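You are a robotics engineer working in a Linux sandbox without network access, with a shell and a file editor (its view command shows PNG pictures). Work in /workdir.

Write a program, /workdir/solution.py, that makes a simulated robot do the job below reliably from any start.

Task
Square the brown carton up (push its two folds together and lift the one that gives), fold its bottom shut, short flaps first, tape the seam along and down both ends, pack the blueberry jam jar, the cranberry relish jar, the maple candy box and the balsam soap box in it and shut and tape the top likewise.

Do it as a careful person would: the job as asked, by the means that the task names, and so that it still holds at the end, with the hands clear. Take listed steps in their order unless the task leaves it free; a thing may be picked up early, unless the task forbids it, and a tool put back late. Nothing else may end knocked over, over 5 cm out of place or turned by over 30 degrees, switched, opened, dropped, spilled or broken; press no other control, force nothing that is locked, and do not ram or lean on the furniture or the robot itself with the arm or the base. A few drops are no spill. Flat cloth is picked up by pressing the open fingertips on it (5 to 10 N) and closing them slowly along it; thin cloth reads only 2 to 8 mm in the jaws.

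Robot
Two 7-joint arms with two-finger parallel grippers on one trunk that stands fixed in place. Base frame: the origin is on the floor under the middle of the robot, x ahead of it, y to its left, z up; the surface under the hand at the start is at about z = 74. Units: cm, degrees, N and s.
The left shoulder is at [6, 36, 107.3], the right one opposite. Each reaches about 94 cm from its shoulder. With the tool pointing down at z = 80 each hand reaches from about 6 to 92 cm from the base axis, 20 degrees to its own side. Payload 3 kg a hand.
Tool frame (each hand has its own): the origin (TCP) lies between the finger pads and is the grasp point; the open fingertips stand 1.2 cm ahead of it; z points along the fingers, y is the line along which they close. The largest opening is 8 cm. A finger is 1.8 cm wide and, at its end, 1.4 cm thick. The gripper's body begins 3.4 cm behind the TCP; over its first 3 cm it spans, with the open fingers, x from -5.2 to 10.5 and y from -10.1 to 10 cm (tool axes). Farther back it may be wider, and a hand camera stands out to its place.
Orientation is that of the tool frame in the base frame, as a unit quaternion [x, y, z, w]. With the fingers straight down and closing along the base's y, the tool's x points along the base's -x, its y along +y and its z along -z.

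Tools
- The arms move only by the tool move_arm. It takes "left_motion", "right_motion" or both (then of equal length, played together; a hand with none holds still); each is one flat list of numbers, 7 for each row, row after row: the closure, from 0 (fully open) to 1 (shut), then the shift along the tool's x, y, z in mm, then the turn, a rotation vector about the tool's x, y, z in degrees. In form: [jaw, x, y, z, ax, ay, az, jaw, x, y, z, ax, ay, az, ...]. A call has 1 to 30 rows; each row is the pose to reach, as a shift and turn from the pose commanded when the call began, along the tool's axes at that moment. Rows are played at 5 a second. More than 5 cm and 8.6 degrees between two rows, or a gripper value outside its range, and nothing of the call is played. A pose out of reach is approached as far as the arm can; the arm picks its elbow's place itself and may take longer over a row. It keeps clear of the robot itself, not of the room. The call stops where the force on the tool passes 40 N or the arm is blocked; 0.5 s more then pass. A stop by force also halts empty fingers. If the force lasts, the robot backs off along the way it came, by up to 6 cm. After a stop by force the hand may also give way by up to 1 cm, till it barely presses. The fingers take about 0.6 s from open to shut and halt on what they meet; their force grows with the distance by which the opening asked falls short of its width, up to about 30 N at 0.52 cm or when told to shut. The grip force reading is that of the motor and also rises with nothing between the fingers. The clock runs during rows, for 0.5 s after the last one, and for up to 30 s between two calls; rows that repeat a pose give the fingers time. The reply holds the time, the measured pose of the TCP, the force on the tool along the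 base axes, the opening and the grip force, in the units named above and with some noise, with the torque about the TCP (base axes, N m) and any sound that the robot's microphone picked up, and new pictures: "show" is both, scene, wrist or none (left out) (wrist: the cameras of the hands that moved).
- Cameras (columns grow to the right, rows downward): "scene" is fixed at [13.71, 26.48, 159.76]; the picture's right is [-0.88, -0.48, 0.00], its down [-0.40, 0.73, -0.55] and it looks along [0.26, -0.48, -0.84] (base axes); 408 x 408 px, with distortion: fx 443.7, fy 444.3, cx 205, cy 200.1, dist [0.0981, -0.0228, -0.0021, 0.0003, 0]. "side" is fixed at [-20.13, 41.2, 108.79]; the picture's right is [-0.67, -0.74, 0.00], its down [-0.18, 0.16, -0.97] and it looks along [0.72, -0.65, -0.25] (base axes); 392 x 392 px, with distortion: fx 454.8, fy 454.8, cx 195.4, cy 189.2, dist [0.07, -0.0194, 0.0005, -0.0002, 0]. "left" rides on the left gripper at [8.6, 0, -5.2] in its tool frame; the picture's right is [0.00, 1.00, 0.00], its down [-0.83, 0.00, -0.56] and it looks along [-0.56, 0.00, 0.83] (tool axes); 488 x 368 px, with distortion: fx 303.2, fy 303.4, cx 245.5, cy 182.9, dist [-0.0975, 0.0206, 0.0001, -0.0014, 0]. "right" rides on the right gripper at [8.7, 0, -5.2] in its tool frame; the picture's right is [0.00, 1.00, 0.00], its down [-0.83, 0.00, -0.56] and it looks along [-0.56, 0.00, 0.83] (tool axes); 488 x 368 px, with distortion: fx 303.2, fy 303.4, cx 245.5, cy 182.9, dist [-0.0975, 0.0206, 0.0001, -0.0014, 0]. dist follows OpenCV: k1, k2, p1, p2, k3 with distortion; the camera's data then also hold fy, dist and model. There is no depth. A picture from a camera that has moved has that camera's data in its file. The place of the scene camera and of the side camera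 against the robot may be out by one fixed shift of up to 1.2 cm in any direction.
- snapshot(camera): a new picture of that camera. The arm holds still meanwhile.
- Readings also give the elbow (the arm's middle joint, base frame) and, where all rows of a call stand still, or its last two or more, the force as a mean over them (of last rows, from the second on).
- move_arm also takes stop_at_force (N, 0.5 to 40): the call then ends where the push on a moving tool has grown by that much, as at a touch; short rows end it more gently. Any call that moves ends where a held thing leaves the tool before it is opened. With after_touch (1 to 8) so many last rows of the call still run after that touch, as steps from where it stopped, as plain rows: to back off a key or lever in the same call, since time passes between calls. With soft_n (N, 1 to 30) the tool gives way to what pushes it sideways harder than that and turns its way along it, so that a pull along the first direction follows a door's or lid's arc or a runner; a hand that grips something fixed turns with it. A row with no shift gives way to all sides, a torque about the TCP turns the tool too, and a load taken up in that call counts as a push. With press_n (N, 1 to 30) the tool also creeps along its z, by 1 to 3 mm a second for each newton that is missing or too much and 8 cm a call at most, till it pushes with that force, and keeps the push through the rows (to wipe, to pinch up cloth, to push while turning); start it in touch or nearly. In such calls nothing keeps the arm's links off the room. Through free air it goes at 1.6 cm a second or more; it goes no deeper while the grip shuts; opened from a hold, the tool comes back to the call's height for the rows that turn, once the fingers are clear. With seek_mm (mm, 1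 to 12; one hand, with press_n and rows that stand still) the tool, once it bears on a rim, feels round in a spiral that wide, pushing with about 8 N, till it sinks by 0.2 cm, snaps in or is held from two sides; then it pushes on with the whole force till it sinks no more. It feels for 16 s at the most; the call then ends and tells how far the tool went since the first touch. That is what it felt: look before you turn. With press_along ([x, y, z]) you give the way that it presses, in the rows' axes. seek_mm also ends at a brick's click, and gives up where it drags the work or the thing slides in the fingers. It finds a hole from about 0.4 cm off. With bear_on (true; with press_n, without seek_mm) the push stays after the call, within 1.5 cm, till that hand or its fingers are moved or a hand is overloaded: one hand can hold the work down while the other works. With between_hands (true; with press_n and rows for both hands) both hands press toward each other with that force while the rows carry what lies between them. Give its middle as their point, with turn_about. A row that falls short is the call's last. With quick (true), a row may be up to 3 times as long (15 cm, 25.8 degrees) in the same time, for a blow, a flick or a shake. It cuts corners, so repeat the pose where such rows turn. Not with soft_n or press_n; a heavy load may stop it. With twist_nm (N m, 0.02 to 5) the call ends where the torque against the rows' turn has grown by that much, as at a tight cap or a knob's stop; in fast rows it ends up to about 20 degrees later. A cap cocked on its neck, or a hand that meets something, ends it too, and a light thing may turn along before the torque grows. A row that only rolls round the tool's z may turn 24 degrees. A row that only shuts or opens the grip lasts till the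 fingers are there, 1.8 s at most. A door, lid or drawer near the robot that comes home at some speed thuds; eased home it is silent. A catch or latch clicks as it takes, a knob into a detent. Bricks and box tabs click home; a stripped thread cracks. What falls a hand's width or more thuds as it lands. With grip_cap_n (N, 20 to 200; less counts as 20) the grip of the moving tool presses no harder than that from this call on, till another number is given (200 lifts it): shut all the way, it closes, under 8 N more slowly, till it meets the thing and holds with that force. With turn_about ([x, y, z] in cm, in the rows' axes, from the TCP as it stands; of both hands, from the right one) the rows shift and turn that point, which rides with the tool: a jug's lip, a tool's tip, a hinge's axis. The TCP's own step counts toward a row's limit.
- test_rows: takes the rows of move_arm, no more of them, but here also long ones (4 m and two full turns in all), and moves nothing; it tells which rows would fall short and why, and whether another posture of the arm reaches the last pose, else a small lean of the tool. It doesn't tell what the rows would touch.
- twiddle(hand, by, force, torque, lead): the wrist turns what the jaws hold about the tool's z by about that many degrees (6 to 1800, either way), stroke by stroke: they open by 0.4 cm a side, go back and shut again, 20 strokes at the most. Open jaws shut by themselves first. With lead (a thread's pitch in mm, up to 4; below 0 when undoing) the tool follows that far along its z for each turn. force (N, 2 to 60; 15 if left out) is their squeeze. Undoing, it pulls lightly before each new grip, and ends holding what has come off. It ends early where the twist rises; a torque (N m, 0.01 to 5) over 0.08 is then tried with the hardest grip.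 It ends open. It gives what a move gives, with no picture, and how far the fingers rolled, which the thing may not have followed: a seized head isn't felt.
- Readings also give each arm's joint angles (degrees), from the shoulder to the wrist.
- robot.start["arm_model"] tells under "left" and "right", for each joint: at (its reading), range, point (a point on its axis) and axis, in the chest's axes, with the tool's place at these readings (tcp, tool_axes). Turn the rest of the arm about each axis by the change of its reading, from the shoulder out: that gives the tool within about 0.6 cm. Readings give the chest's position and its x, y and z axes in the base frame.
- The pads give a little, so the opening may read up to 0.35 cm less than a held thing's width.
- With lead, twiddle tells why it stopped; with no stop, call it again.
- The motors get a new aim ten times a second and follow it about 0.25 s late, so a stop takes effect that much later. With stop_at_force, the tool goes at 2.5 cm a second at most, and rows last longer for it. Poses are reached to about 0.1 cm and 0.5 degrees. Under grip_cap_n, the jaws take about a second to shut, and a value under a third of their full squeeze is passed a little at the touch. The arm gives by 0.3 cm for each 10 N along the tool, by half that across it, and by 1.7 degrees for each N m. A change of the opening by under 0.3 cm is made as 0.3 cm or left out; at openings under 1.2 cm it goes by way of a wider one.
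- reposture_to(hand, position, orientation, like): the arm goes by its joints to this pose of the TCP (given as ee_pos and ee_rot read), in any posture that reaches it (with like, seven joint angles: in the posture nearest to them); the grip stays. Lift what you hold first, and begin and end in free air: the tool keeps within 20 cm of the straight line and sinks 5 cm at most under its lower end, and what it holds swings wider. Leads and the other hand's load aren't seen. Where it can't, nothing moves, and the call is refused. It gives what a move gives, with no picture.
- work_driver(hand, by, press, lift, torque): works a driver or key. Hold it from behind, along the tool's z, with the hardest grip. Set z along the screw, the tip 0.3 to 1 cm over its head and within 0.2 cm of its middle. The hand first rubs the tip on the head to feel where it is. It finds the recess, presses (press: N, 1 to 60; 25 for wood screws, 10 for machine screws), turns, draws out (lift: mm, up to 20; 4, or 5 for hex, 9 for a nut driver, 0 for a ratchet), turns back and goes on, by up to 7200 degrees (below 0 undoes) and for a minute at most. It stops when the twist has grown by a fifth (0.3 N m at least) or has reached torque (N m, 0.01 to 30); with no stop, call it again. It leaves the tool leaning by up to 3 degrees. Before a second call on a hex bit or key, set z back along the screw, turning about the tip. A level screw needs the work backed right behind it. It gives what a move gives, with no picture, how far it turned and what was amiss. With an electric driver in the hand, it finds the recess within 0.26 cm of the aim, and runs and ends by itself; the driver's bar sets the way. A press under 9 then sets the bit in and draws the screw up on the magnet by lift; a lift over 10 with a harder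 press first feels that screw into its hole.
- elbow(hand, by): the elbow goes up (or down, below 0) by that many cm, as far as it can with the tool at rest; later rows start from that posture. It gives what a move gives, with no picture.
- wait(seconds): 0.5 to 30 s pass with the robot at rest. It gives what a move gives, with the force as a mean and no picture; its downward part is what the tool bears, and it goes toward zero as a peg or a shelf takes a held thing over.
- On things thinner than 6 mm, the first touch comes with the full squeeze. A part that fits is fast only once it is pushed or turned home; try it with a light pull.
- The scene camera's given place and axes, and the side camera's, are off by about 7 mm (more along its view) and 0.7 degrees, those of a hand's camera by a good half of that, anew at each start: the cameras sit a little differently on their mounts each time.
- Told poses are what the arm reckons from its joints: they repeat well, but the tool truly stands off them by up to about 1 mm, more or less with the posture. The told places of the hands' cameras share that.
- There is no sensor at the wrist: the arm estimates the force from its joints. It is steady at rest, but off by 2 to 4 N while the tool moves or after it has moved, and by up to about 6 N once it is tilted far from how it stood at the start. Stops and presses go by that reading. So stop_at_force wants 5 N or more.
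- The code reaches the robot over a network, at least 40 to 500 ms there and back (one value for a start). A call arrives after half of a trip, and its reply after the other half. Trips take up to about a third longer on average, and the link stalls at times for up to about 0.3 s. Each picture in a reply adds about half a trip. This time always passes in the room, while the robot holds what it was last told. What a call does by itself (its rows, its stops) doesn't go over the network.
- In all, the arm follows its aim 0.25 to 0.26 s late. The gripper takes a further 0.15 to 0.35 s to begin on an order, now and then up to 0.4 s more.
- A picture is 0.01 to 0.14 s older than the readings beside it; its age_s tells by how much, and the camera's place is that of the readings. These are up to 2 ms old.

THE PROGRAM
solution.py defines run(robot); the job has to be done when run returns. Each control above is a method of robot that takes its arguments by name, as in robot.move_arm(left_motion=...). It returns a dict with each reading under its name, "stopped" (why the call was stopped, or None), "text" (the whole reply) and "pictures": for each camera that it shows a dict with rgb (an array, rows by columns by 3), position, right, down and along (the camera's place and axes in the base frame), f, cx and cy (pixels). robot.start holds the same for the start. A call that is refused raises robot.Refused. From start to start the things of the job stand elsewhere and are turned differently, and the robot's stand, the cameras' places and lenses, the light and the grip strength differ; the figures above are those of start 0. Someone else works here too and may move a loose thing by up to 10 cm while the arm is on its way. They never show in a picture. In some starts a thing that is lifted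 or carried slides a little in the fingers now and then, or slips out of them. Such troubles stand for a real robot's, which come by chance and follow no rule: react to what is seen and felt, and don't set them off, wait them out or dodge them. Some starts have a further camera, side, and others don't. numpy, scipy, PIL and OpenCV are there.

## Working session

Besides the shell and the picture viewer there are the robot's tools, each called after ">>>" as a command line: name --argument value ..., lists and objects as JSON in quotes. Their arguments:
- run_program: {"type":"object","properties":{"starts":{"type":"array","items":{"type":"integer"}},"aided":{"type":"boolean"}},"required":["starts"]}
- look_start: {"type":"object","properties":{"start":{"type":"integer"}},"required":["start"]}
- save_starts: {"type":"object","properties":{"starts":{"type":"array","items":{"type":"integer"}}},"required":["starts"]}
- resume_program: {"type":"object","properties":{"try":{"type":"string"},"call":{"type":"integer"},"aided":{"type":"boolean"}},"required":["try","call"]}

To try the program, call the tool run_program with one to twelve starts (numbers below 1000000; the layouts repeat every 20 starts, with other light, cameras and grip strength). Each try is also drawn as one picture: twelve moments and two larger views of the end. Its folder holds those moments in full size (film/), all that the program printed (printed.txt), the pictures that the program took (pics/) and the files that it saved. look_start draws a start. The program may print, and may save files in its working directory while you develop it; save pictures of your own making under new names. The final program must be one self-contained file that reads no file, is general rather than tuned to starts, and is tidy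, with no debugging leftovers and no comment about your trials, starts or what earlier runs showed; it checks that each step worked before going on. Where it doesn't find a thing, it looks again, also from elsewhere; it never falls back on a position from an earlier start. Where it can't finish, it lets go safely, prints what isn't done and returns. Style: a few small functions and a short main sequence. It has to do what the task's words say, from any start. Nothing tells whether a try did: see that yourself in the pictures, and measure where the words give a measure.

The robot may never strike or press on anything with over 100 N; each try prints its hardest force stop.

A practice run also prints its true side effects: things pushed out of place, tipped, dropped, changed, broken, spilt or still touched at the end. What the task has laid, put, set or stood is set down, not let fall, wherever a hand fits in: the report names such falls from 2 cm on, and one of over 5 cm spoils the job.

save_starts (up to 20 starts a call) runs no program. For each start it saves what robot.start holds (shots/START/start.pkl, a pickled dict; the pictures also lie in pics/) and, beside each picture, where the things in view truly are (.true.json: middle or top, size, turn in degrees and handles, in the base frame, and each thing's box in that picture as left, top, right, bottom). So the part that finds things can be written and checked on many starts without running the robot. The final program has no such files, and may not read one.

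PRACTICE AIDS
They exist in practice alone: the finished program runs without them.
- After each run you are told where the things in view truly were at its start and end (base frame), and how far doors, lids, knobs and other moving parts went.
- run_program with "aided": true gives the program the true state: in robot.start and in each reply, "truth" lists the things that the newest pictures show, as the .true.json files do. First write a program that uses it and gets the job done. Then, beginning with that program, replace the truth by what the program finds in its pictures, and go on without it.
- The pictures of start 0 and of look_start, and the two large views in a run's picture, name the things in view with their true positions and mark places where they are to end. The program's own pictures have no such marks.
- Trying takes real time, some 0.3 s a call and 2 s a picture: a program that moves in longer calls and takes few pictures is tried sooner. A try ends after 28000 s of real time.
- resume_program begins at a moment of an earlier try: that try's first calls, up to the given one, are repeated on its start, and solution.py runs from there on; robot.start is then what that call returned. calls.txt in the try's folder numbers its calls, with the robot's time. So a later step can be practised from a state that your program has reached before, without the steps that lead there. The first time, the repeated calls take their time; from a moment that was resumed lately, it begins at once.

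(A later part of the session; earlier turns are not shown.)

>>> run_program --starts '[414,415,422,426,409,423]' --aided true

```text
start 414: the program ran to its end; ended at 523 s after 202 calls; force stops 0; side effects: none; picture: runs/100_start414/film.png
truly, at the start (base frame, cm): brown carton middle [47.6, -17.7, 74.2], turned -94.0 degrees; blueberry jam jar middle [63.4, 6.1, 76.8], turned 159.0 degrees; brown carton inside top [42.7, -17.3, 81.8], turned -94.0 degrees; cranberry relish jar middle [64.2, 14.7, 76.8], turned -90.0 degrees; maple candy box middle [42.0, 3.3, 75.5], turned -137.0 degrees; balsam soap box middle [45.0, 17.2, 75.5], turned -153.0 degrees; brown carton front top flap middle [57.0, -18.4, 74.2], turned to 0.0 degrees (shut 90.0, open 0.0); brown carton left top flap middle [56.8, -14.8, 74.8], turned to 0.0 degrees (shut 90.0, open 0.0); brown carton left wall middle [47.9, -14.2, 74.8], turned to 2.0 degrees (shut 90.0, open 0.0); brown carton back top flap middle [55.8, -33.3, 75.1], turned to 0.0 degrees (shut 90.0, open 0.0); brown carton back wall middle [46.5, -32.6, 75.1], turned to 178.0 degrees (shut 90.0, open 0.0); brown carton left bottom flap middle [38.9, -13.5, 74.8], turned to 0.0 degrees (shut 90.0, open 0.0); brown carton front bottom flap middle [38.2, -16.9, 74.2], turned to 0.0 degrees (shut 90.0, open 0.0); brown carton back bottom flap middle [37.1, -31.9, 75.1], turned to 0.0 degrees (shut 90.0, open 0.0); carton leaflet middle [85.3, -21.7, 87.3], turned -101.0 degrees; red tape gun middle [53.2, -55.3, 76.9], turned 25.0 degrees
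truly, at the end (base frame, cm): brown carton middle [35.7, -23.1, 87.1], turned -104.0 degrees; blueberry jam jar middle [63.4, 6.1, 76.8], turned 159.0 degrees; brown carton inside top [43.2, -24.9, 92.1], turned -104.0 degrees; cranberry relish jar middle [64.2, 14.7, 76.8], turned -90.0 degrees; maple candy box middle [58.0, 24.0, 75.5], turned -137.0 degrees; balsam soap box middle [45.0, 17.2, 75.5], turned -153.0 degrees; brown carton right bottom flap middle [41.5, -32.1, 92.1], turned to 92.8 degrees (shut 90.0, open 0.0); brown carton right wall middle [40.6, -35.9, 87.1], turned to 89.7 degrees (shut 90.0, open 0.0); brown carton back bottom flap middle [47.7, -26.1, 95.0], turned to 53.3 degrees (shut 90.0, open 0.0); red tape gun middle [55.2, -43.9, 76.9], turned -109.0 degrees; brown carton front bottom flap middle [38.7, -23.9, 95.0], turned to 53.2 degrees (shut 90.0, open 0.0); brown carton back wall middle [50.7, -26.8, 87.1], turned to 90.3 degrees (shut 90.0, open 0.0); brown carton right top flap middle [40.6, -35.8, 78.2], turned to 0.0 degrees (shut 90.0, open 0.0); brown carton left bottom flap middle [44.9, -17.8, 92.0], turned to 94.6 degrees (shut 90.0, open 0.0); brown carton left wall middle [45.8, -14.1, 87.1], turned to 89.7 degrees (shut 90.0, open 0.0); brown carton back top flap middle [50.6, -26.8, 77.8], turned to 1.2 degrees (shut 90.0, open 0.0)
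truly, parts that move: brown carton front top flap turns from 90 (shut) to 0 (open) degrees: 0 at the start, 0 to 1.2 on the way, 0.4 at the end; brown carton left top flap turns from 90 (shut) to 0 (open) degrees: 0 at the start, 0 to 0 on the way, -0 at the end; brown carton left wall turns from 90 (shut) to 0 (open) degrees: 2 at the start, 2 to 135 on the way, 89.7 at the end; brown carton back top flap turns from 90 (shut) to 0 (open) degrees: 0 at the start, -0.8 to 4.3 on the way, 1.2 at the end; brown carton back wall turns from 90 (shut) to 0 (open) degrees: 178 at the start, 45 to 178 on the way, 90.3 at the end; brown carton left bottom flap turns from 90 (shut) to 0 (open) degrees: 0 at the start, -1.1 to 155.5 on the way, 94.6 at the end; brown carton front bottom flap turns from 90 (shut) to 0 (open) degrees: 0 at the start, 0 to 90.4 on the way, 53.2 at the end; brown carton back bottom flap turns from 90 (shut) to 0 (open) degrees: 0 at the start, 0 to 90.4 on the way, 53.3 at the end
the tape gun slipped; it is taken up again
STOP 4 the tape gun cannot be taken up again

start 415: the program ran to its end; ended at 885 s after 395 calls; force stops 0; side effects: none; picture: runs/100_start415/film.png
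truly, at the start (base frame, cm): brown carton middle [48.3, -14.9, 74.2], turned -69.0 degrees; blueberry jam jar middle [56.4, 11.4, 76.8], turned -106.0 degrees; brown carton inside top [43.6, -16.7, 81.8], turned -69.0 degrees; cranberry relish jar middle [52.5, 21.4, 76.8], turned 79.0 degrees; maple candy box middle [42.3, 9.9, 75.5], turned -136.0 degrees; balsam soap box middle [40.4, 23.8, 75.5], turned 1.0 degrees; brown carton back wall middle [53.6, -28.9, 75.1], turned to 178.0 degrees (shut 90.0, open 0.0); brown carton back bottom flap middle [44.9, -32.3, 75.1], turned to 0.0 degrees (shut 90.0, open 0.0); brown carton right wall middle [54.9, -32.2, 74.4], turned to 2.0 degrees (shut 90.0, open 0.0); brown carton right bottom flap middle [46.5, -35.4, 74.4], turned to -0.0 degrees (shut 90.0, open 0.0); brown carton back top flap middle [62.4, -25.5, 75.1], turned to 0.0 degrees (shut 90.0, open 0.0); brown carton front bottom flap middle [39.5, -18.3, 74.2], turned to 0.0 degrees (shut 90.0, open 0.0); brown carton left wall middle [47.0, -11.6, 74.8], turned to 2.0 degrees (shut 90.0, open 0.0); brown carton left bottom flap middle [38.6, -14.8, 74.8], turned to 0.0 degrees (shut 90.0, open 0.0); brown carton right top flap middle [63.3, -29.0, 74.4], turned to -0.0 degrees (shut 90.0, open 0.0); brown carton front top flap middle [57.0, -11.5, 74.2], turned to 0.0 degrees (shut 90.0, open 0.0)
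truly, at the end (base frame, cm): brown carton middle [49.4, -27.2, 79.7], turned -112.0 degrees; blueberry jam jar middle [38.9, -22.7, 77.1], turned -5.0 degrees; brown carton inside top [42.2, -24.4, 74.8], turned -112.0 degrees; cranberry relish jar middle [45.6, -25.6, 77.1], turned -11.0 degrees; maple candy box middle [38.0, -29.9, 76.2], turned -17.0 degrees; balsam soap box middle [44.4, -17.4, 76.2], turned -27.0 degrees; red tape gun middle [47.0, -50.6, 76.9], turned 14.0 degrees; brown carton right top flap middle [39.8, -31.0, 84.8], turned to 91.2 degrees (shut 90.0, open 0.0); brown carton right wall middle [38.2, -34.5, 79.7], turned to 92.2 degrees (shut 90.0, open 0.0); brown carton front top flap middle [45.8, -25.8, 85.3], turned to 90.3 degrees (shut 90.0, open 0.0); brown carton back top flap middle [38.8, -22.4, 85.3], turned to 90.4 degrees (shut 90.0, open 0.0); brown carton right bottom flap middle [39.8, -31.0, 74.5], turned to 89.7 degrees (shut 90.0, open 0.0)
truly, parts that move: brown carton back wall turns from 90 (shut) to 0 (open) degrees: 178 at the start, 45 to 178 on the way, 87.8 at the end; brown carton back bottom flap turns from 90 (shut) to 0 (open) degrees: 0 at the start, 0 to 90.5 on the way, 90 at the end; brown carton right wall turns from 90 (shut) to 0 (open) degrees: 2 at the start, 2 to 135 on the way, 92.2 at the end; brown carton right bottom flap turns from 90 (shut) to 0 (open) degrees: -0 at the start, -0 to 157 on the way, 89.7 at the end; brown carton back top flap turns from 90 (shut) to 0 (open) degrees: 0 at the start, -160.4 to 90.4 on the way, 90.4 at the end; brown carton front bottom flap turns from 90 (shut) to 0 (open) degrees: 0 at the start, 0 to 90.5 on the way, 90 at the end; brown carton left wall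 turns from 90 (shut) to 0 (open) degrees: 2 at the start, 2 to 135 on the way, 92.2 at the end; brown carton left bottom flap turns from 90 (shut) to 0 (open) degrees: 0 at the start, -0.7 to 158 on the way, 89.7 at the end
the blueberry jam jar slipped
DONE

start 422: the program ran to its end; ended at 929 s after 417 calls; force stops 0; side effects: balsam soap box was let fall 2 cm into its place; picture: runs/100_start422/film.png
truly, at the start (base frame, cm): brown carton middle [39.1, -18.5, 74.2], turned -86.0 degrees; blueberry jam jar middle [52.7, 1.0, 76.8], turned -85.0 degrees; brown carton inside top [34.1, -18.9, 81.8], turned -86.0 degrees; cranberry relish jar middle [53.7, 10.1, 76.8], turned -114.0 degrees; maple candy box middle [37.0, 1.6, 75.5], turned -63.0 degrees; balsam soap box middle [38.6, 13.9, 75.5], turned 29.0 degrees; brown carton back top flap middle [49.6, -32.7, 75.1], turned to 0.0 degrees (shut 90.0, open 0.0); brown carton back wall middle [40.3, -33.4, 75.1], turned to 178.0 degrees (shut 90.0, open 0.0); brown carton right top flap middle [49.5, -36.2, 74.4], turned to -0.0 degrees (shut 90.0, open 0.0); brown carton front top flap middle [48.5, -17.7, 74.2], turned to 0.0 degrees (shut 90.0, open 0.0); brown carton left top flap middle [47.8, -14.3, 74.8], turned to 0.0 degrees (shut 90.0, open 0.0); brown carton left wall middle [38.8, -15.0, 74.8], turned to 2.0 degrees (shut 90.0, open 0.0); brown carton back bottom flap middle [30.9, -34.1, 75.1], turned to 0.0 degrees (shut 90.0, open 0.0); brown carton front bottom flap middle [29.7, -19.2, 74.2], turned to 0.0 degrees (shut 90.0, open 0.0); brown carton left bottom flap middle [29.9, -15.7, 74.8], turned to 0.0 degrees (shut 90.0, open 0.0); red tape gun middle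 [43.6, -54.6, 76.9], turned 22.0 degrees
truly, at the end (base frame, cm): brown carton middle [49.4, -27.5, 79.7], turned -113.0 degrees; blueberry jam jar middle [39.3, -22.7, 77.1], turned 22.0 degrees; brown carton inside top [42.3, -24.5, 74.8], turned -113.0 degrees; cranberry relish jar middle [45.5, -25.6, 77.1], turned 168.0 degrees; maple candy box middle [38.1, -30.0, 76.2], turned -18.0 degrees; balsam soap box middle [44.7, -17.4, 76.2], turned 152.0 degrees; red tape gun middle [43.6, -54.5, 76.9], turned 23.0 degrees; brown carton right top flap middle [39.7, -31.1, 84.8], turned to 91.2 degrees (shut 90.0, open 0.0); brown carton right wall middle [38.1, -34.5, 79.7], turned to 92.2 degrees (shut 90.0, open 0.0); brown carton front top flap middle [45.9, -26.0, 85.3], turned to 90.3 degrees (shut 90.0, open 0.0); brown carton back top flap middle [39.0, -22.4, 85.3], turned to 90.4 degrees (shut 90.0, open 0.0)
truly, parts that move: brown carton back top flap turns from 90 (shut) to 0 (open) degrees: 0 at the start, -160.1 to 90.4 on the way, 90.4 at the end; brown carton back wall turns from 90 (shut) to 0 (open) degrees: 178 at the start, 45 to 178 on the way, 87.8 at the end; brown carton right top flap turns from 90 (shut) to 0 (open) degrees: -0 at the start, -163.1 to 151 on the way, 91.2 at the end; brown carton front top flap turns from 90 (shut) to 0 (open) degrees: 0 at the start, -159.1 to 90.4 on the way, 90.3 at the end; brown carton left top flap turns from 90 (shut) to 0 (open) degrees: 0 at the start, -161.1 to 156.6 on the way, 93.7 at the end; brown carton left wall turns from 90 (shut) to 0 (open) degrees: 2 at the start, 2 to 135 on the way, 92.2 at the end; brown carton back bottom flap turns from 90 (shut) to 0 (open) degrees: 0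 at the start, 0 to 90.5 on the way, 90 at the end; brown carton front bottom flap turns from 90 (shut) to 0 (open) degrees: 0 at the start, 0 to 90.4 on the way, 90 at the end
DONE

start 426: the program ran to its end; ended at 915 s after 401 calls; force stops 0; side effects: balsam soap box was let fall 3 cm into its place; picture: runs/100_start426/film.png
truly, at the start (base frame, cm): brown carton middle [61.3, -20.5, 74.2], turned -106.0 degrees; blueberry jam jar middle [73.5, 4.1, 76.8], turned 84.0 degrees; brown carton inside top [56.5, -19.1, 81.8], turned -106.0 degrees; cranberry relish jar middle [73.7, 13.9, 76.8], turned -109.0 degrees; maple candy box middle [60.0, 3.6, 75.5], turned 170.0 degrees; balsam soap box middle [55.7, 18.0, 75.5], turned 60.0 degrees; brown carton back wall middle [57.2, -34.9, 75.1], turned to 178.0 degrees (shut 90.0, open 0.0); brown carton back top flap middle [66.3, -37.5, 75.1], turned to 0.0 degrees (shut 90.0, open 0.0); brown carton right wall middle [56.3, -38.3, 74.4], turned to 2.0 degrees (shut 90.0, open 0.0); brown carton back bottom flap middle [48.2, -32.4, 75.1], turned to 0.0 degrees (shut 90.0, open 0.0); brown carton right top flap middle [64.9, -40.7, 74.4], turned to -0.0 degrees (shut 90.0, open 0.0); brown carton left wall middle [62.3, -17.1, 74.8], turned to 2.0 degrees (shut 90.0, open 0.0); brown carton right bottom flap middle [47.6, -35.8, 74.4], turned to -0.0 degrees (shut 90.0, open 0.0); brown carton front top flap middle [70.3, -23.0, 74.2], turned to 0.0 degrees (shut 90.0, open 0.0); brown carton left top flap middle [70.9, -19.5, 74.8], turned to 0.0 degrees (shut 90.0, open 0.0); brown carton front bottom flap middle [52.3, -17.9, 74.2], turned to 0.0 degrees (shut 90.0, open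 0.0)
truly, at the end (base frame, cm): brown carton middle [55.4, -27.6, 79.7], turned -116.0 degrees; blueberry jam jar middle [46.7, -22.1, 77.1], turned -178.0 degrees; brown carton inside top [48.5, -24.2, 74.8], turned -116.0 degrees; cranberry relish jar middle [52.7, -25.3, 77.1], turned 163.0 degrees; maple candy box middle [44.6, -29.0, 76.2], turned 158.0 degrees; balsam soap box middle [52.1, -17.5, 76.2], turned 147.0 degrees; brown carton right top flap middle [45.5, -30.7, 85.1], turned to 87.3 degrees (shut 90.0, open 0.0); brown carton front top flap middle [53.9, -26.9, 88.7], turned to 26.7 degrees (shut 90.0, open 0.0); brown carton right wall middle [43.7, -34.0, 79.7], turned to 91.7 degrees (shut 90.0, open 0.0); red tape gun middle [65.7, -55.4, 76.9], turned 12.0 degrees; brown carton back top flap middle [43.4, -21.1, 88.7], turned to 26.1 degrees (shut 90.0, open 0.0); brown carton right bottom flap middle [45.5, -30.7, 74.5], turned to 89.7 degrees (shut 90.0, open 0.0)
truly, parts that move: brown carton back wall turns from 90 (shut) to 0 (open) degrees: 178 at the start, 45 to 178 on the way, 88.3 at the end; brown carton back top flap turns from 90 (shut) to 0 (open) degrees: 0 at the start, -163 to 90.6 on the way, 26.1 at the end; brown carton right wall turns from 90 (shut) to 0 (open) degrees: 2 at the start, 2 to 135 on the way, 91.7 at the end; brown carton back bottom flap turns from 90 (shut) to 0 (open) degrees: 0 at the start, 0 to 90.5 on the way, 90 at the end; brown carton right top flap turns from 90 (shut) to 0 (open) degrees: -0 at the start, -160.8 to 149.5 on the way, 87.3 at the end; brown carton left wall turns from 90 (shut) to 0 (open) degrees: 2 at the start, 2 to 135 on the way, 91.7 at the end; brown carton right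 bottom flap turns from 90 (shut) to 0 (open) degrees: -0 at the start, -0 to 149.6 on the way, 89.7 at the end; brown carton front top flap turns from 90 (shut) to 0 (open) degrees: 0 at the start, -161 to 90.4 on the way, 26.7 at the end
STOP 8 right hand out of reach, approached as far as the arm can: row 8 (row 8: the arm is stretched; short by 1.0 cm and 2.0 degrees)

start 409: the program ran to its end; ended at 993 s after 433 calls; force stops 0; side effects: none; picture: runs/100_start409/film.png
truly, at the start (base frame, cm): brown carton middle [38.8, -10.1, 74.2], turned -11.0 degrees; blueberry jam jar middle [50.5, 13.7, 76.8], turned -41.0 degrees; brown carton inside top [37.9, -14.9, 81.8], turned -11.0 degrees; cranberry relish jar middle [53.7, 30.1, 76.8], turned 58.0 degrees; maple candy box middle [32.8, 12.6, 75.5], turned 161.0 degrees; balsam soap box middle [39.4, 24.4, 75.5], turned -111.0 degrees; carton leaflet middle [77.7, -10.6, 87.3], turned -97.0 degrees; brown carton back wall middle [53.5, -13.0, 75.1], turned to 178.0 degrees (shut 90.0, open 0.0); brown carton right bottom flap middle [55.2, -22.5, 74.4], turned to -0.0 degrees (shut 90.0, open 0.0); brown carton back bottom flap middle [51.7, -22.2, 75.1], turned to 0.0 degrees (shut 90.0, open 0.0); brown carton right top flap middle [58.7, -4.8, 74.4], turned to -0.0 degrees (shut 90.0, open 0.0); brown carton back top flap middle [55.4, -3.8, 75.1], turned to 0.0 degrees (shut 90.0, open 0.0); red tape gun middle [45.2, -37.3, 76.9], turned 14.0 degrees; brown carton front bottom flap middle [37.0, -19.3, 74.2], turned to 0.0 degrees (shut 90.0, open 0.0); brown carton left wall middle [35.4, -9.4, 74.8], turned to 2.0 degrees (shut 90.0, open 0.0); brown carton front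 top flap middle [40.7, -0.9, 74.2], turned to 0.0 degrees (shut 90.0, open 0.0)
truly, at the end (base frame, cm): brown carton middle [54.2, -16.5, 79.7], turned -112.0 degrees; blueberry jam jar middle [43.8, -11.9, 77.1], turned 61.0 degrees; brown carton inside top [47.1, -13.6, 74.8], turned -112.0 degrees; cranberry relish jar middle [50.3, -14.7, 77.1], turned -27.0 degrees; maple candy box middle [43.2, -19.3, 76.2], turned 163.0 degrees; balsam soap box middle [49.3, -6.7, 76.2], turned -28.0 degrees; brown carton left top flap middle [49.9, -6.4, 84.6], turned to 94.5 degrees (shut 90.0, open 0.0); red tape gun middle [45.2, -37.3, 76.9], turned 14.0 degrees; brown carton left wall middle [51.5, -2.9, 79.7], turned to 92.2 degrees (shut 90.0, open 0.0); brown carton back top flap middle [43.8, -11.6, 85.3], turned to 90.5 degrees (shut 90.0, open 0.0); brown carton right top flap middle [44.6, -20.2, 84.8], turned to 91.6 degrees (shut 90.0, open 0.0); brown carton right wall middle [43.0, -23.7, 79.7], turned to 92.2 degrees (shut 90.0, open 0.0); brown carton back wall middle [40.2, -10.1, 79.7], turned to 87.8 degrees (shut 90.0, open 0.0); brown carton front top flap middle [50.7, -15.0, 85.3], turned to 90.3 degrees (shut 90.0, open 0.0)
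truly, parts that move: brown carton back wall turns from 90 (shut) to 0 (open) degrees: 178 at the start, 45 to 178 on the way, 87.8 at the end; brown carton right bottom flap turns from 90 (shut) to 0 (open) degrees: -0 at the start, -0.1 to 155.4 on the way, 89.8 at the end; brown carton back bottom flap turns from 90 (shut) to 0 (open) degrees: 0 at the start, 0 to 90.4 on the way, 90 at the end; brown carton right top flap turns from 90 (shut) to 0 (open) degrees: -0 at the start, -164.3 to 155.8 on the way, 91.6 at the end; brown carton back top flap turns from 90 (shut) to 0 (open) degrees: 0 at the start, -161.7 to 90.5 on the way, 90.5 at the end; brown carton front bottom flap turns from 90 (shut) to 0 (open) degrees: 0 at the start, 0 to 90.5 on the way, 90 at the end; brown carton left wall turns from 90 (shut) to 0 (open) degrees: 2 at the start, 2 to 135 on the way, 92.2 at the end; brown carton front top flap turns from 90 (shut) to 0 (open) degrees: 0 at the start, -161.1 to 90.4 on the way, 90.3 at the end
DONE

start 423: the program ran to its end; ended at 862 s after 372 calls; force stops 0; side effects: none; picture: runs/100_start423/film.png
truly, at the start (base frame, cm): brown carton middle [37.0, -19.2, 74.2], turned -93.0 degrees; blueberry jam jar middle [50.2, -1.8, 76.8], turned -100.0 degrees; brown carton inside top [32.0, -19.0, 81.8], turned -93.0 degrees; cranberry relish jar middle [47.2, 15.4, 76.8], turned -37.0 degrees; maple candy box middle [37.0, 0.2, 75.5], turned 63.0 degrees; balsam soap box middle [34.6, 12.6, 75.5], turned -128.0 degrees; carton leaflet middle [74.0, -33.3, 87.3], turned -82.0 degrees; brown carton back top flap middle [45.6, -34.7, 75.1], turned to 0.0 degrees (shut 90.0, open 0.0); red tape gun middle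 [42.7, -59.9, 76.9], turned 25.0 degrees; brown carton back wall middle [36.2, -34.2, 75.1], turned to 178.0 degrees (shut 90.0, open 0.0); brown carton front top flap middle [46.3, -19.7, 74.2], turned to 0.0 degrees (shut 90.0, open 0.0); brown carton left top flap middle [46.1, -16.2, 74.8], turned to 0.0 degrees (shut 90.0, open 0.0); brown carton right bottom flap middle [27.1, -37.3, 74.4], turned to -0.0 degrees (shut 90.0, open 0.0); brown carton back bottom flap middle [26.8, -33.7, 75.1], turned to 0.0 degrees (shut 90.0, open 0.0); brown carton left wall middle [37.1, -15.7, 74.8], turned to 2.0 degrees (shut 90.0, open 0.0); brown carton front bottom flap middle [27.6, -18.8, 74.2], turned to 0.0 degrees (shut 90.0, open 0.0)
truly, at the end (base frame, cm): brown carton middle [49.6, -26.6, 79.7], turned -110.0 degrees; blueberry jam jar middle [39.0, -22.3, 77.1], turned -1.0 degrees; brown carton inside top [42.3, -24.0, 74.8], turned -110.0 degrees; cranberry relish jar middle [45.7, -25.1, 77.1], turned -108.0 degrees; maple candy box middle [38.9, -29.7, 76.2], turned 166.0 degrees; balsam soap box middle [44.3, -16.7, 76.2], turned -25.0 degrees; red tape gun middle [43.0, -60.0, 76.9], turned 25.0 degrees; brown carton right top flap middle [40.1, -30.7, 84.8], turned to 91.4 degrees (shut 90.0, open 0.0); brown carton right wall middle [38.6, -34.2, 79.7], turned to 92.3 degrees (shut 90.0, open 0.0); brown carton front top flap middle [46.0, -25.3, 85.3], turned to 90.3 degrees (shut 90.0, open 0.0); brown carton back top flap middle [38.9, -22.1, 85.3], turned to 90.5 degrees (shut 90.0, open 0.0); brown carton right bottom flap middle [40.1, -30.7, 74.5], turned to 89.7 degrees (shut 90.0, open 0.0); carton leaflet middle [74.0, -33.3, 87.3],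 turned -82.0 degrees
truly, parts that move: brown carton back top flap turns from 90 (shut) to 0 (open) degrees: 0 at the start, -159.6 to 90.5 on the way, 90.5 at the end; brown carton back wall turns from 90 (shut) to 0 (open) degrees: 178 at the start, 45 to 178 on the way, 87.7 at the end; brown carton front top flap turns from 90 (shut) to 0 (open) degrees: 0 at the start, -160.9 to 90.4 on the way, 90.3 at the end; brown carton left top flap turns from 90 (shut) to 0 (open) degrees: 0 at the start, -159.6 to 158 on the way, 95.5 at the end; brown carton right bottom flap turns from 90 (shut) to 0 (open) degrees: -0 at the start, -0 to 153.1 on the way, 89.7 at the end; brown carton back bottom flap turns from 90 (shut) to 0 (open) degrees: 0 at the start, 0 to 90.4 on the way, 90 at the end; brown carton left wall turns from 90 (shut) to 0 (open) degrees: 2 at the start, 2 to 135 on the way, 92.3 at the end; brown carton front bottom flap turns from 90 (shut) to 0 (open) degrees: 0 at the start, 0 to 90.4 on the way, 90 at the end
DONE
```

```bash
cd /workdir; ls; wc -l src/p*.py; cat mkf.sh mkd.sh mkt.sh; ls runs | tail -20
```

```text
bk.py
crop.py
cs.py
e1.py
e10.py
e11.py
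e12.py
e13.py
e14.py
e15.py
e16.py
e17.py
e18.py
e19.py
e2.py
e20.py
e21.py
e22.py
e23.py
e24.py
e25.py
e3.py
e4.py
e5.py
e6.py
e7.py
e8.py
e9.py
eb2.py
ebase.py
k1.py
k2.py
k3.py
k4.py
kin.py
last.sh
lg.sh
lib0.py
log.txt
mk.sh
mkd.sh
mkf.sh
mkt.sh
pics
pr.sh
runs
sc.py
sc2.py
sc3.py
sc4.py
sc5.py
sc6.py
sc7.py
sc8.py
shots
solution.py
src
src_054
src_063
src_064
src_071
src_075
src_078
src_087
src_090
src_098
src_099
start0
sub.py
tmp
tools_c.py
tools_l.py
tools_m.py
tools_w.py
v1.py
v2.py
zoom.py
   92 src/p0.py
   98 src/p1.py
  162 src/p2.py
  423 src/p3.py
  219 src/p4.py
  286 src/p5.py
  147 src/p6.py
   40 src/p7.py
 1467 total
#!/bin/bash
# final build
cd /workdir; cat src/p[0-7].py | grep -v "^ *DEV(" > solution.py
cd tmp && python3 -c "import sys; sys.path.insert(0,'..'); import solution"; python3 -m pyflakes ../solution.py; wc -l ../solution.py; md5sum ../solution.py
#!/bin/bash
# mkd.sh [keep file]: dev build, optionally resuming after a kept step
cd /workdir; cat src/p[0-7].py src/dev.py > solution.py
[ -n "$1" ] && echo "BLOB = '$(cat $1)'" >> solution.py
cd tmp && python3 -c "import sys; sys.path.insert(0,'..'); import solution" && python3 -m pyflakes ../solution.py 2>/dev/null | grep -v redefin
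#!/bin/bash
# mkt.sh test.py keepfile
cd /workdir; cat src/p[0-7].py src/dev.py src/$1 > solution.py
[ -n "$2" ] && echo "BLOB = '$(cat $2)'" >> solution.py
cd tmp && python3 -c "import sys; sys.path.insert(0,'..'); import solution" && python3 -m pyflakes ../solution.py 2>/dev/null | grep -v redefin
098_start412
098_start413
099_start414
099_start415
099_start416
099_start417
099_start418
099_start419
099_start420
099_start421
099_start422
099_start423
099_start426
099_start433
100_start409
100_start414
100_start415
100_start422
100_start423
100_start426
```

```bash
cd /workdir; cat src/p0.py src/p2.py
```

```text
"""Sets a flat carton up, tapes its bottom, packs four goods in it and tapes its top.

Units are cm, degrees and N, in the robot's base frame.
"""
from collections import namedtuple
from contextlib import suppress
from itertools import zip_longest

import cv2
import numpy as np
from scipy import ndimage
from scipy.spatial.transform import Rotation

X, Y, Z = np.eye(3)
HANDS = ('left', 'right')
SIDE = {'left': -1, 'right': 1}     # the end of the carton that each hand works at
TABLE = 74.0


class Trouble(Exception):
    """A step did not work."""


class Slip(Trouble):
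    """What was carried has slid in the fingers, or has left them and fallen."""

    def __init__(self, name, fallen):
        super().__init__(f'the {name} slipped')
        self.name, self.fallen = name, fallen


# ---------------------------------------------------------------- geometry

def vec(*values):
    return np.array(values, float)


def sin(angle):
    return np.sin(np.radians(angle))


def cos(angle):
    return np.cos(np.radians(angle))


def wrap(angle, period=360):
    return (angle + period / 2) % period - period / 2


def norm(v):
    return float(np.linalg.norm(v))


def heading(yaw):
    return vec(cos(yaw), sin(yaw), 0)


def at_height(point, z):
    return vec(point[0], point[1], z)


def turn(axis, angle):
    return Rotation.from_rotvec(axis / norm(axis) * np.radians(angle)).as_matrix()


def rotvec(R):
    return np.degrees(Rotation.from_matrix(R).as_rotvec())


def tool_axes(z, x):
    """The orientation with the fingers along z and the camera's side toward x."""
    z = z / norm(z)
    y = np.cross(z, x)
    y /= norm(y)
    return np.column_stack([np.cross(y, z), y, z])


def pitched(yaw, pitch=0):
    """Fingers down, the camera's side toward yaw and raised by pitch."""
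    return tool_axes(heading(yaw) * sin(pitch) - Z * cos(pitch), heading(yaw))


class Frame:
    """A carton's frame: s runs along it from its left end to its right, v across it away from the robot."""

    def __init__(self, place, z):
        self.place, self.z = place, z
        self.u, self.t = heading(place[2]), heading(place[2] + 90)

    def at(self, s, v, z=0):
        return at_height(self.place, self.z + z) + self.u * s + self.t * v


# ---------------------------------------------------------------- the arms

# A pose of a tool; what is left out stays as it is.
Pose = namedtuple('Pose', 'p R jaw', defaults=(None, None, None))
CAMERA = vec(8.65, 0, -5.2)         # a wrist camera's place in its tool's frame
ASIDE = {'left': vec(46, 22, 110), 'right': vec(46, -56, 110)}
ELBOW_UP = {'left': (20, 15, 10, 115, 0, 65, 0), 'right': (-20, -15, -10, 115, 0, 65, 0)}


def raised(pose, by):
    return pose._replace(p=pose.p + Z * by)


def blend(a, b, share):
    """The pose at that share of the way from a to b."""
    spin = Rotation.from_rotvec(np.radians(rotvec(a.R.T @ b.R)) * share).as_matrix()
    return Pose(a.p + (b.p - a.p) * share, a.R @ spin, a.jaw + (b.jaw - a.jaw) * share)


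def azimuth(hand, point):
    """The direction from the hand's shoulder to a point."""
    return np.degrees(np.arctan2(point[1] + 36 * SIDE[hand], point[0] - 6))


def reach(hand, points):
    """The level distances from the hand's shoulder to points."""
    return np.hypot(points[..., 0] - 6, points[..., 1] + 36 * SIDE[hand])


def camera_at(eye, yaw=180, pitch=34):
    """The pose that puts the wrist camera at eye; with this pitch it looks straight down."""
    R = pitched(yaw, pitch)
    return Pose(eye - R @ CAMERA, R, 0)


def from_above(rig, eye):
    return rig.look('right', eye, azimuth('right', eye) + 150)


class Rig:
    """Moves the two tools through poses in the base frame and takes pictures with them."""

    def __init__(self, robot):
        self.robot, self.state = robot, robot.start
        self.aim = {h: self.measured(h, 0) for h in HANDS}
        self.gains, self.offset = {}, {h: np.zeros(3) for h in HANDS}
        self.seen, self.heard = None, ''

    def measured(self, hand, jaw):
        return Pose(vec(*self.state[hand + '_ee_pos']), Rotation.from_quat(self.state[hand + '_ee_rot']).as_matrix(), jaw)

    def force(self, hand):
        return vec(*self.state[hand + '_contact_force'])

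    def opening(self, hand):
        return self.state[hand + '_opening']

    def rows(self, ways, step, swing):
        """Cuts the hands' ways into rows of at most step cm and swing degrees, in time with each other."""
        rows = {h: [self.aim[h]] for h in ways}
        for goals in zip_longest(*ways.values(), fillvalue=Pose()):
            legs = {h: (rows[h][-1], Pose(*(a if b is None else b for a, b in zip(rows[h][-1], goal))))
                    for h, goal in zip(ways, goals)}
            count = 1 + int(max(max(norm(b.p - a.p) / step, norm(rotvec(a.R.T @ b.R)) / swing) for a, b in legs.values()))
            for h, (a, b) in legs.items():
                rows[h] += [blend(a, b, k / count) for k in range(1, count + 1)]
        return {h: r[1:] for h, r in rows.items()}

    def play(self, rows, options):
        """Plays up to 30 rows. Returns why they were not carried out in full, or None."""
        motions = {}
        for h, poses in rows.items():
            p, R, _ = self.aim[h]
            motions[h + '_motion'] = [float(v) for q in poses for v in (q.jaw, *(R.T @ (q.p - p) * 10), *rotvec(R.T @ q.R))]
        try:
            self.state = self.robot.move_arm(**motions, **options)
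        except self.robot.Refused as why:
            return f'a move was refused: {why}'
        self.aim.update({h: poses[-1] for h, poses in rows.items()})
        lines = self.state['text'].split('\n')
        self.heard += ''.join(line for line in lines if line.startswith('heard'))
        problem = self.state['stopped']
        for h in HANDS:
            now = self.measured(h, self.aim[h].jaw)
            short = [line for line in lines if line.startswith(h + ' hand out of reach')]
            if short and (norm(now.p - self.aim[h].p) > 1 or norm(rotvec(now.R.T @ self.aim[h].R)) > 5):
                problem = problem or short[0]
            if short or (self.state['stopped'] and (h in rows or 'measured' in self.state['stopped'])):
                self.aim[h] = now
        return problem

    def attempt(self, ways, step=3.5, swing=8, **options):
        """Moves the hands along their ways. Returns why they did not get to the end, or None."""
        rows = self.rows(ways, step, swing)
        for first in range(0, len(rows[next(iter(ways))]), 30):
            problem = self.play({h: r[first:first + 30] for h, r in rows.items()}, options)
            if problem:
                return problem

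    def move(self, ways, **options):
        problem = self.attempt(ways, **options)
        if problem:
            raise Trouble(problem)

    def go(self, hand, *way, **options):
        self.move({hand: way}, **options)

    def both(self, way, **options):
        """Moves both hands, each along way(hand)."""
        self.move({h: way(h) for h in HANDS}, **options)

    def here(self, hand, shift):
        return Pose(self.aim[hand].p + shift)

    def jaws(self, hands, jaw, force=200):
        for h in hands:
            self.aim[h] = self.aim[h]._replace(jaw=jaw)
        self.move({h: [Pose()] * 6 for h in hands}, grip_cap_n=force)

    def wait(self, seconds):
        self.state = self.robot.wait(seconds=seconds)

    def swing(self, hand, pose, like=None):
        """Takes a hand through free air to a pose, by its joints and into a good posture; from higher up if need be."""
        for _ in range(4):
            with suppress(self.robot.Refused):
                self.state = self.robot.reposture_to(hand=hand, position=pose.p.tolist(), like=list(like or ELBOW_UP[hand]),
                                                     orientation=Rotation.from_matrix(pose.R).as_quat().tolist())
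                break
            self.attempt({hand: [self.here(hand, vec(1, 0, 5))]})
        else:
            raise Trouble(f'the {hand} arm finds no way')
        self.aim[hand] = self.measured(hand, self.aim[hand].jaw)
        if self.state['stopped']:
            raise Trouble(self.state['stopped'])

    def resting(self, hand):
        return norm(self.aim[hand].p - ASIDE[hand]) < 0.5

    def rest(self, *hands):
        """Lifts hands over all things and puts them aside."""
        hands = [h for h in hands if not self.resting(h)]
        lifts = {h: [Pose(at_height(self.aim[h].p, max(self.aim[h].p[2], 107)))] for h in hands}
        problem = lifts and self.attempt(lifts, step=4.5)
        if problem and min(self.aim[h].p[2] for h in hands) < (103 if self.state['stopped'] else 93):
            raise Trouble(problem)
        for h in hands:
            self.swing(h, Pose(ASIDE[h], pitched(180)))

    def view(self, hand):
        picture = self.robot.snapshot(camera=hand)['pictures'][hand]
        if hand not in self.gains:
            self.gains[hand] = white_balance(picture)
        self.seen = View(picture, self.gains[hand], self.offset[hand])
        return self.seen

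    def look(self, hand, eye, yaw=180, pitch=34):
        """A picture from eye, or from as near to it as the arm gets."""
        self.attempt({hand: [camera_at(eye, yaw, pitch)]}, step=4.5)
        return self.view(hand)
```

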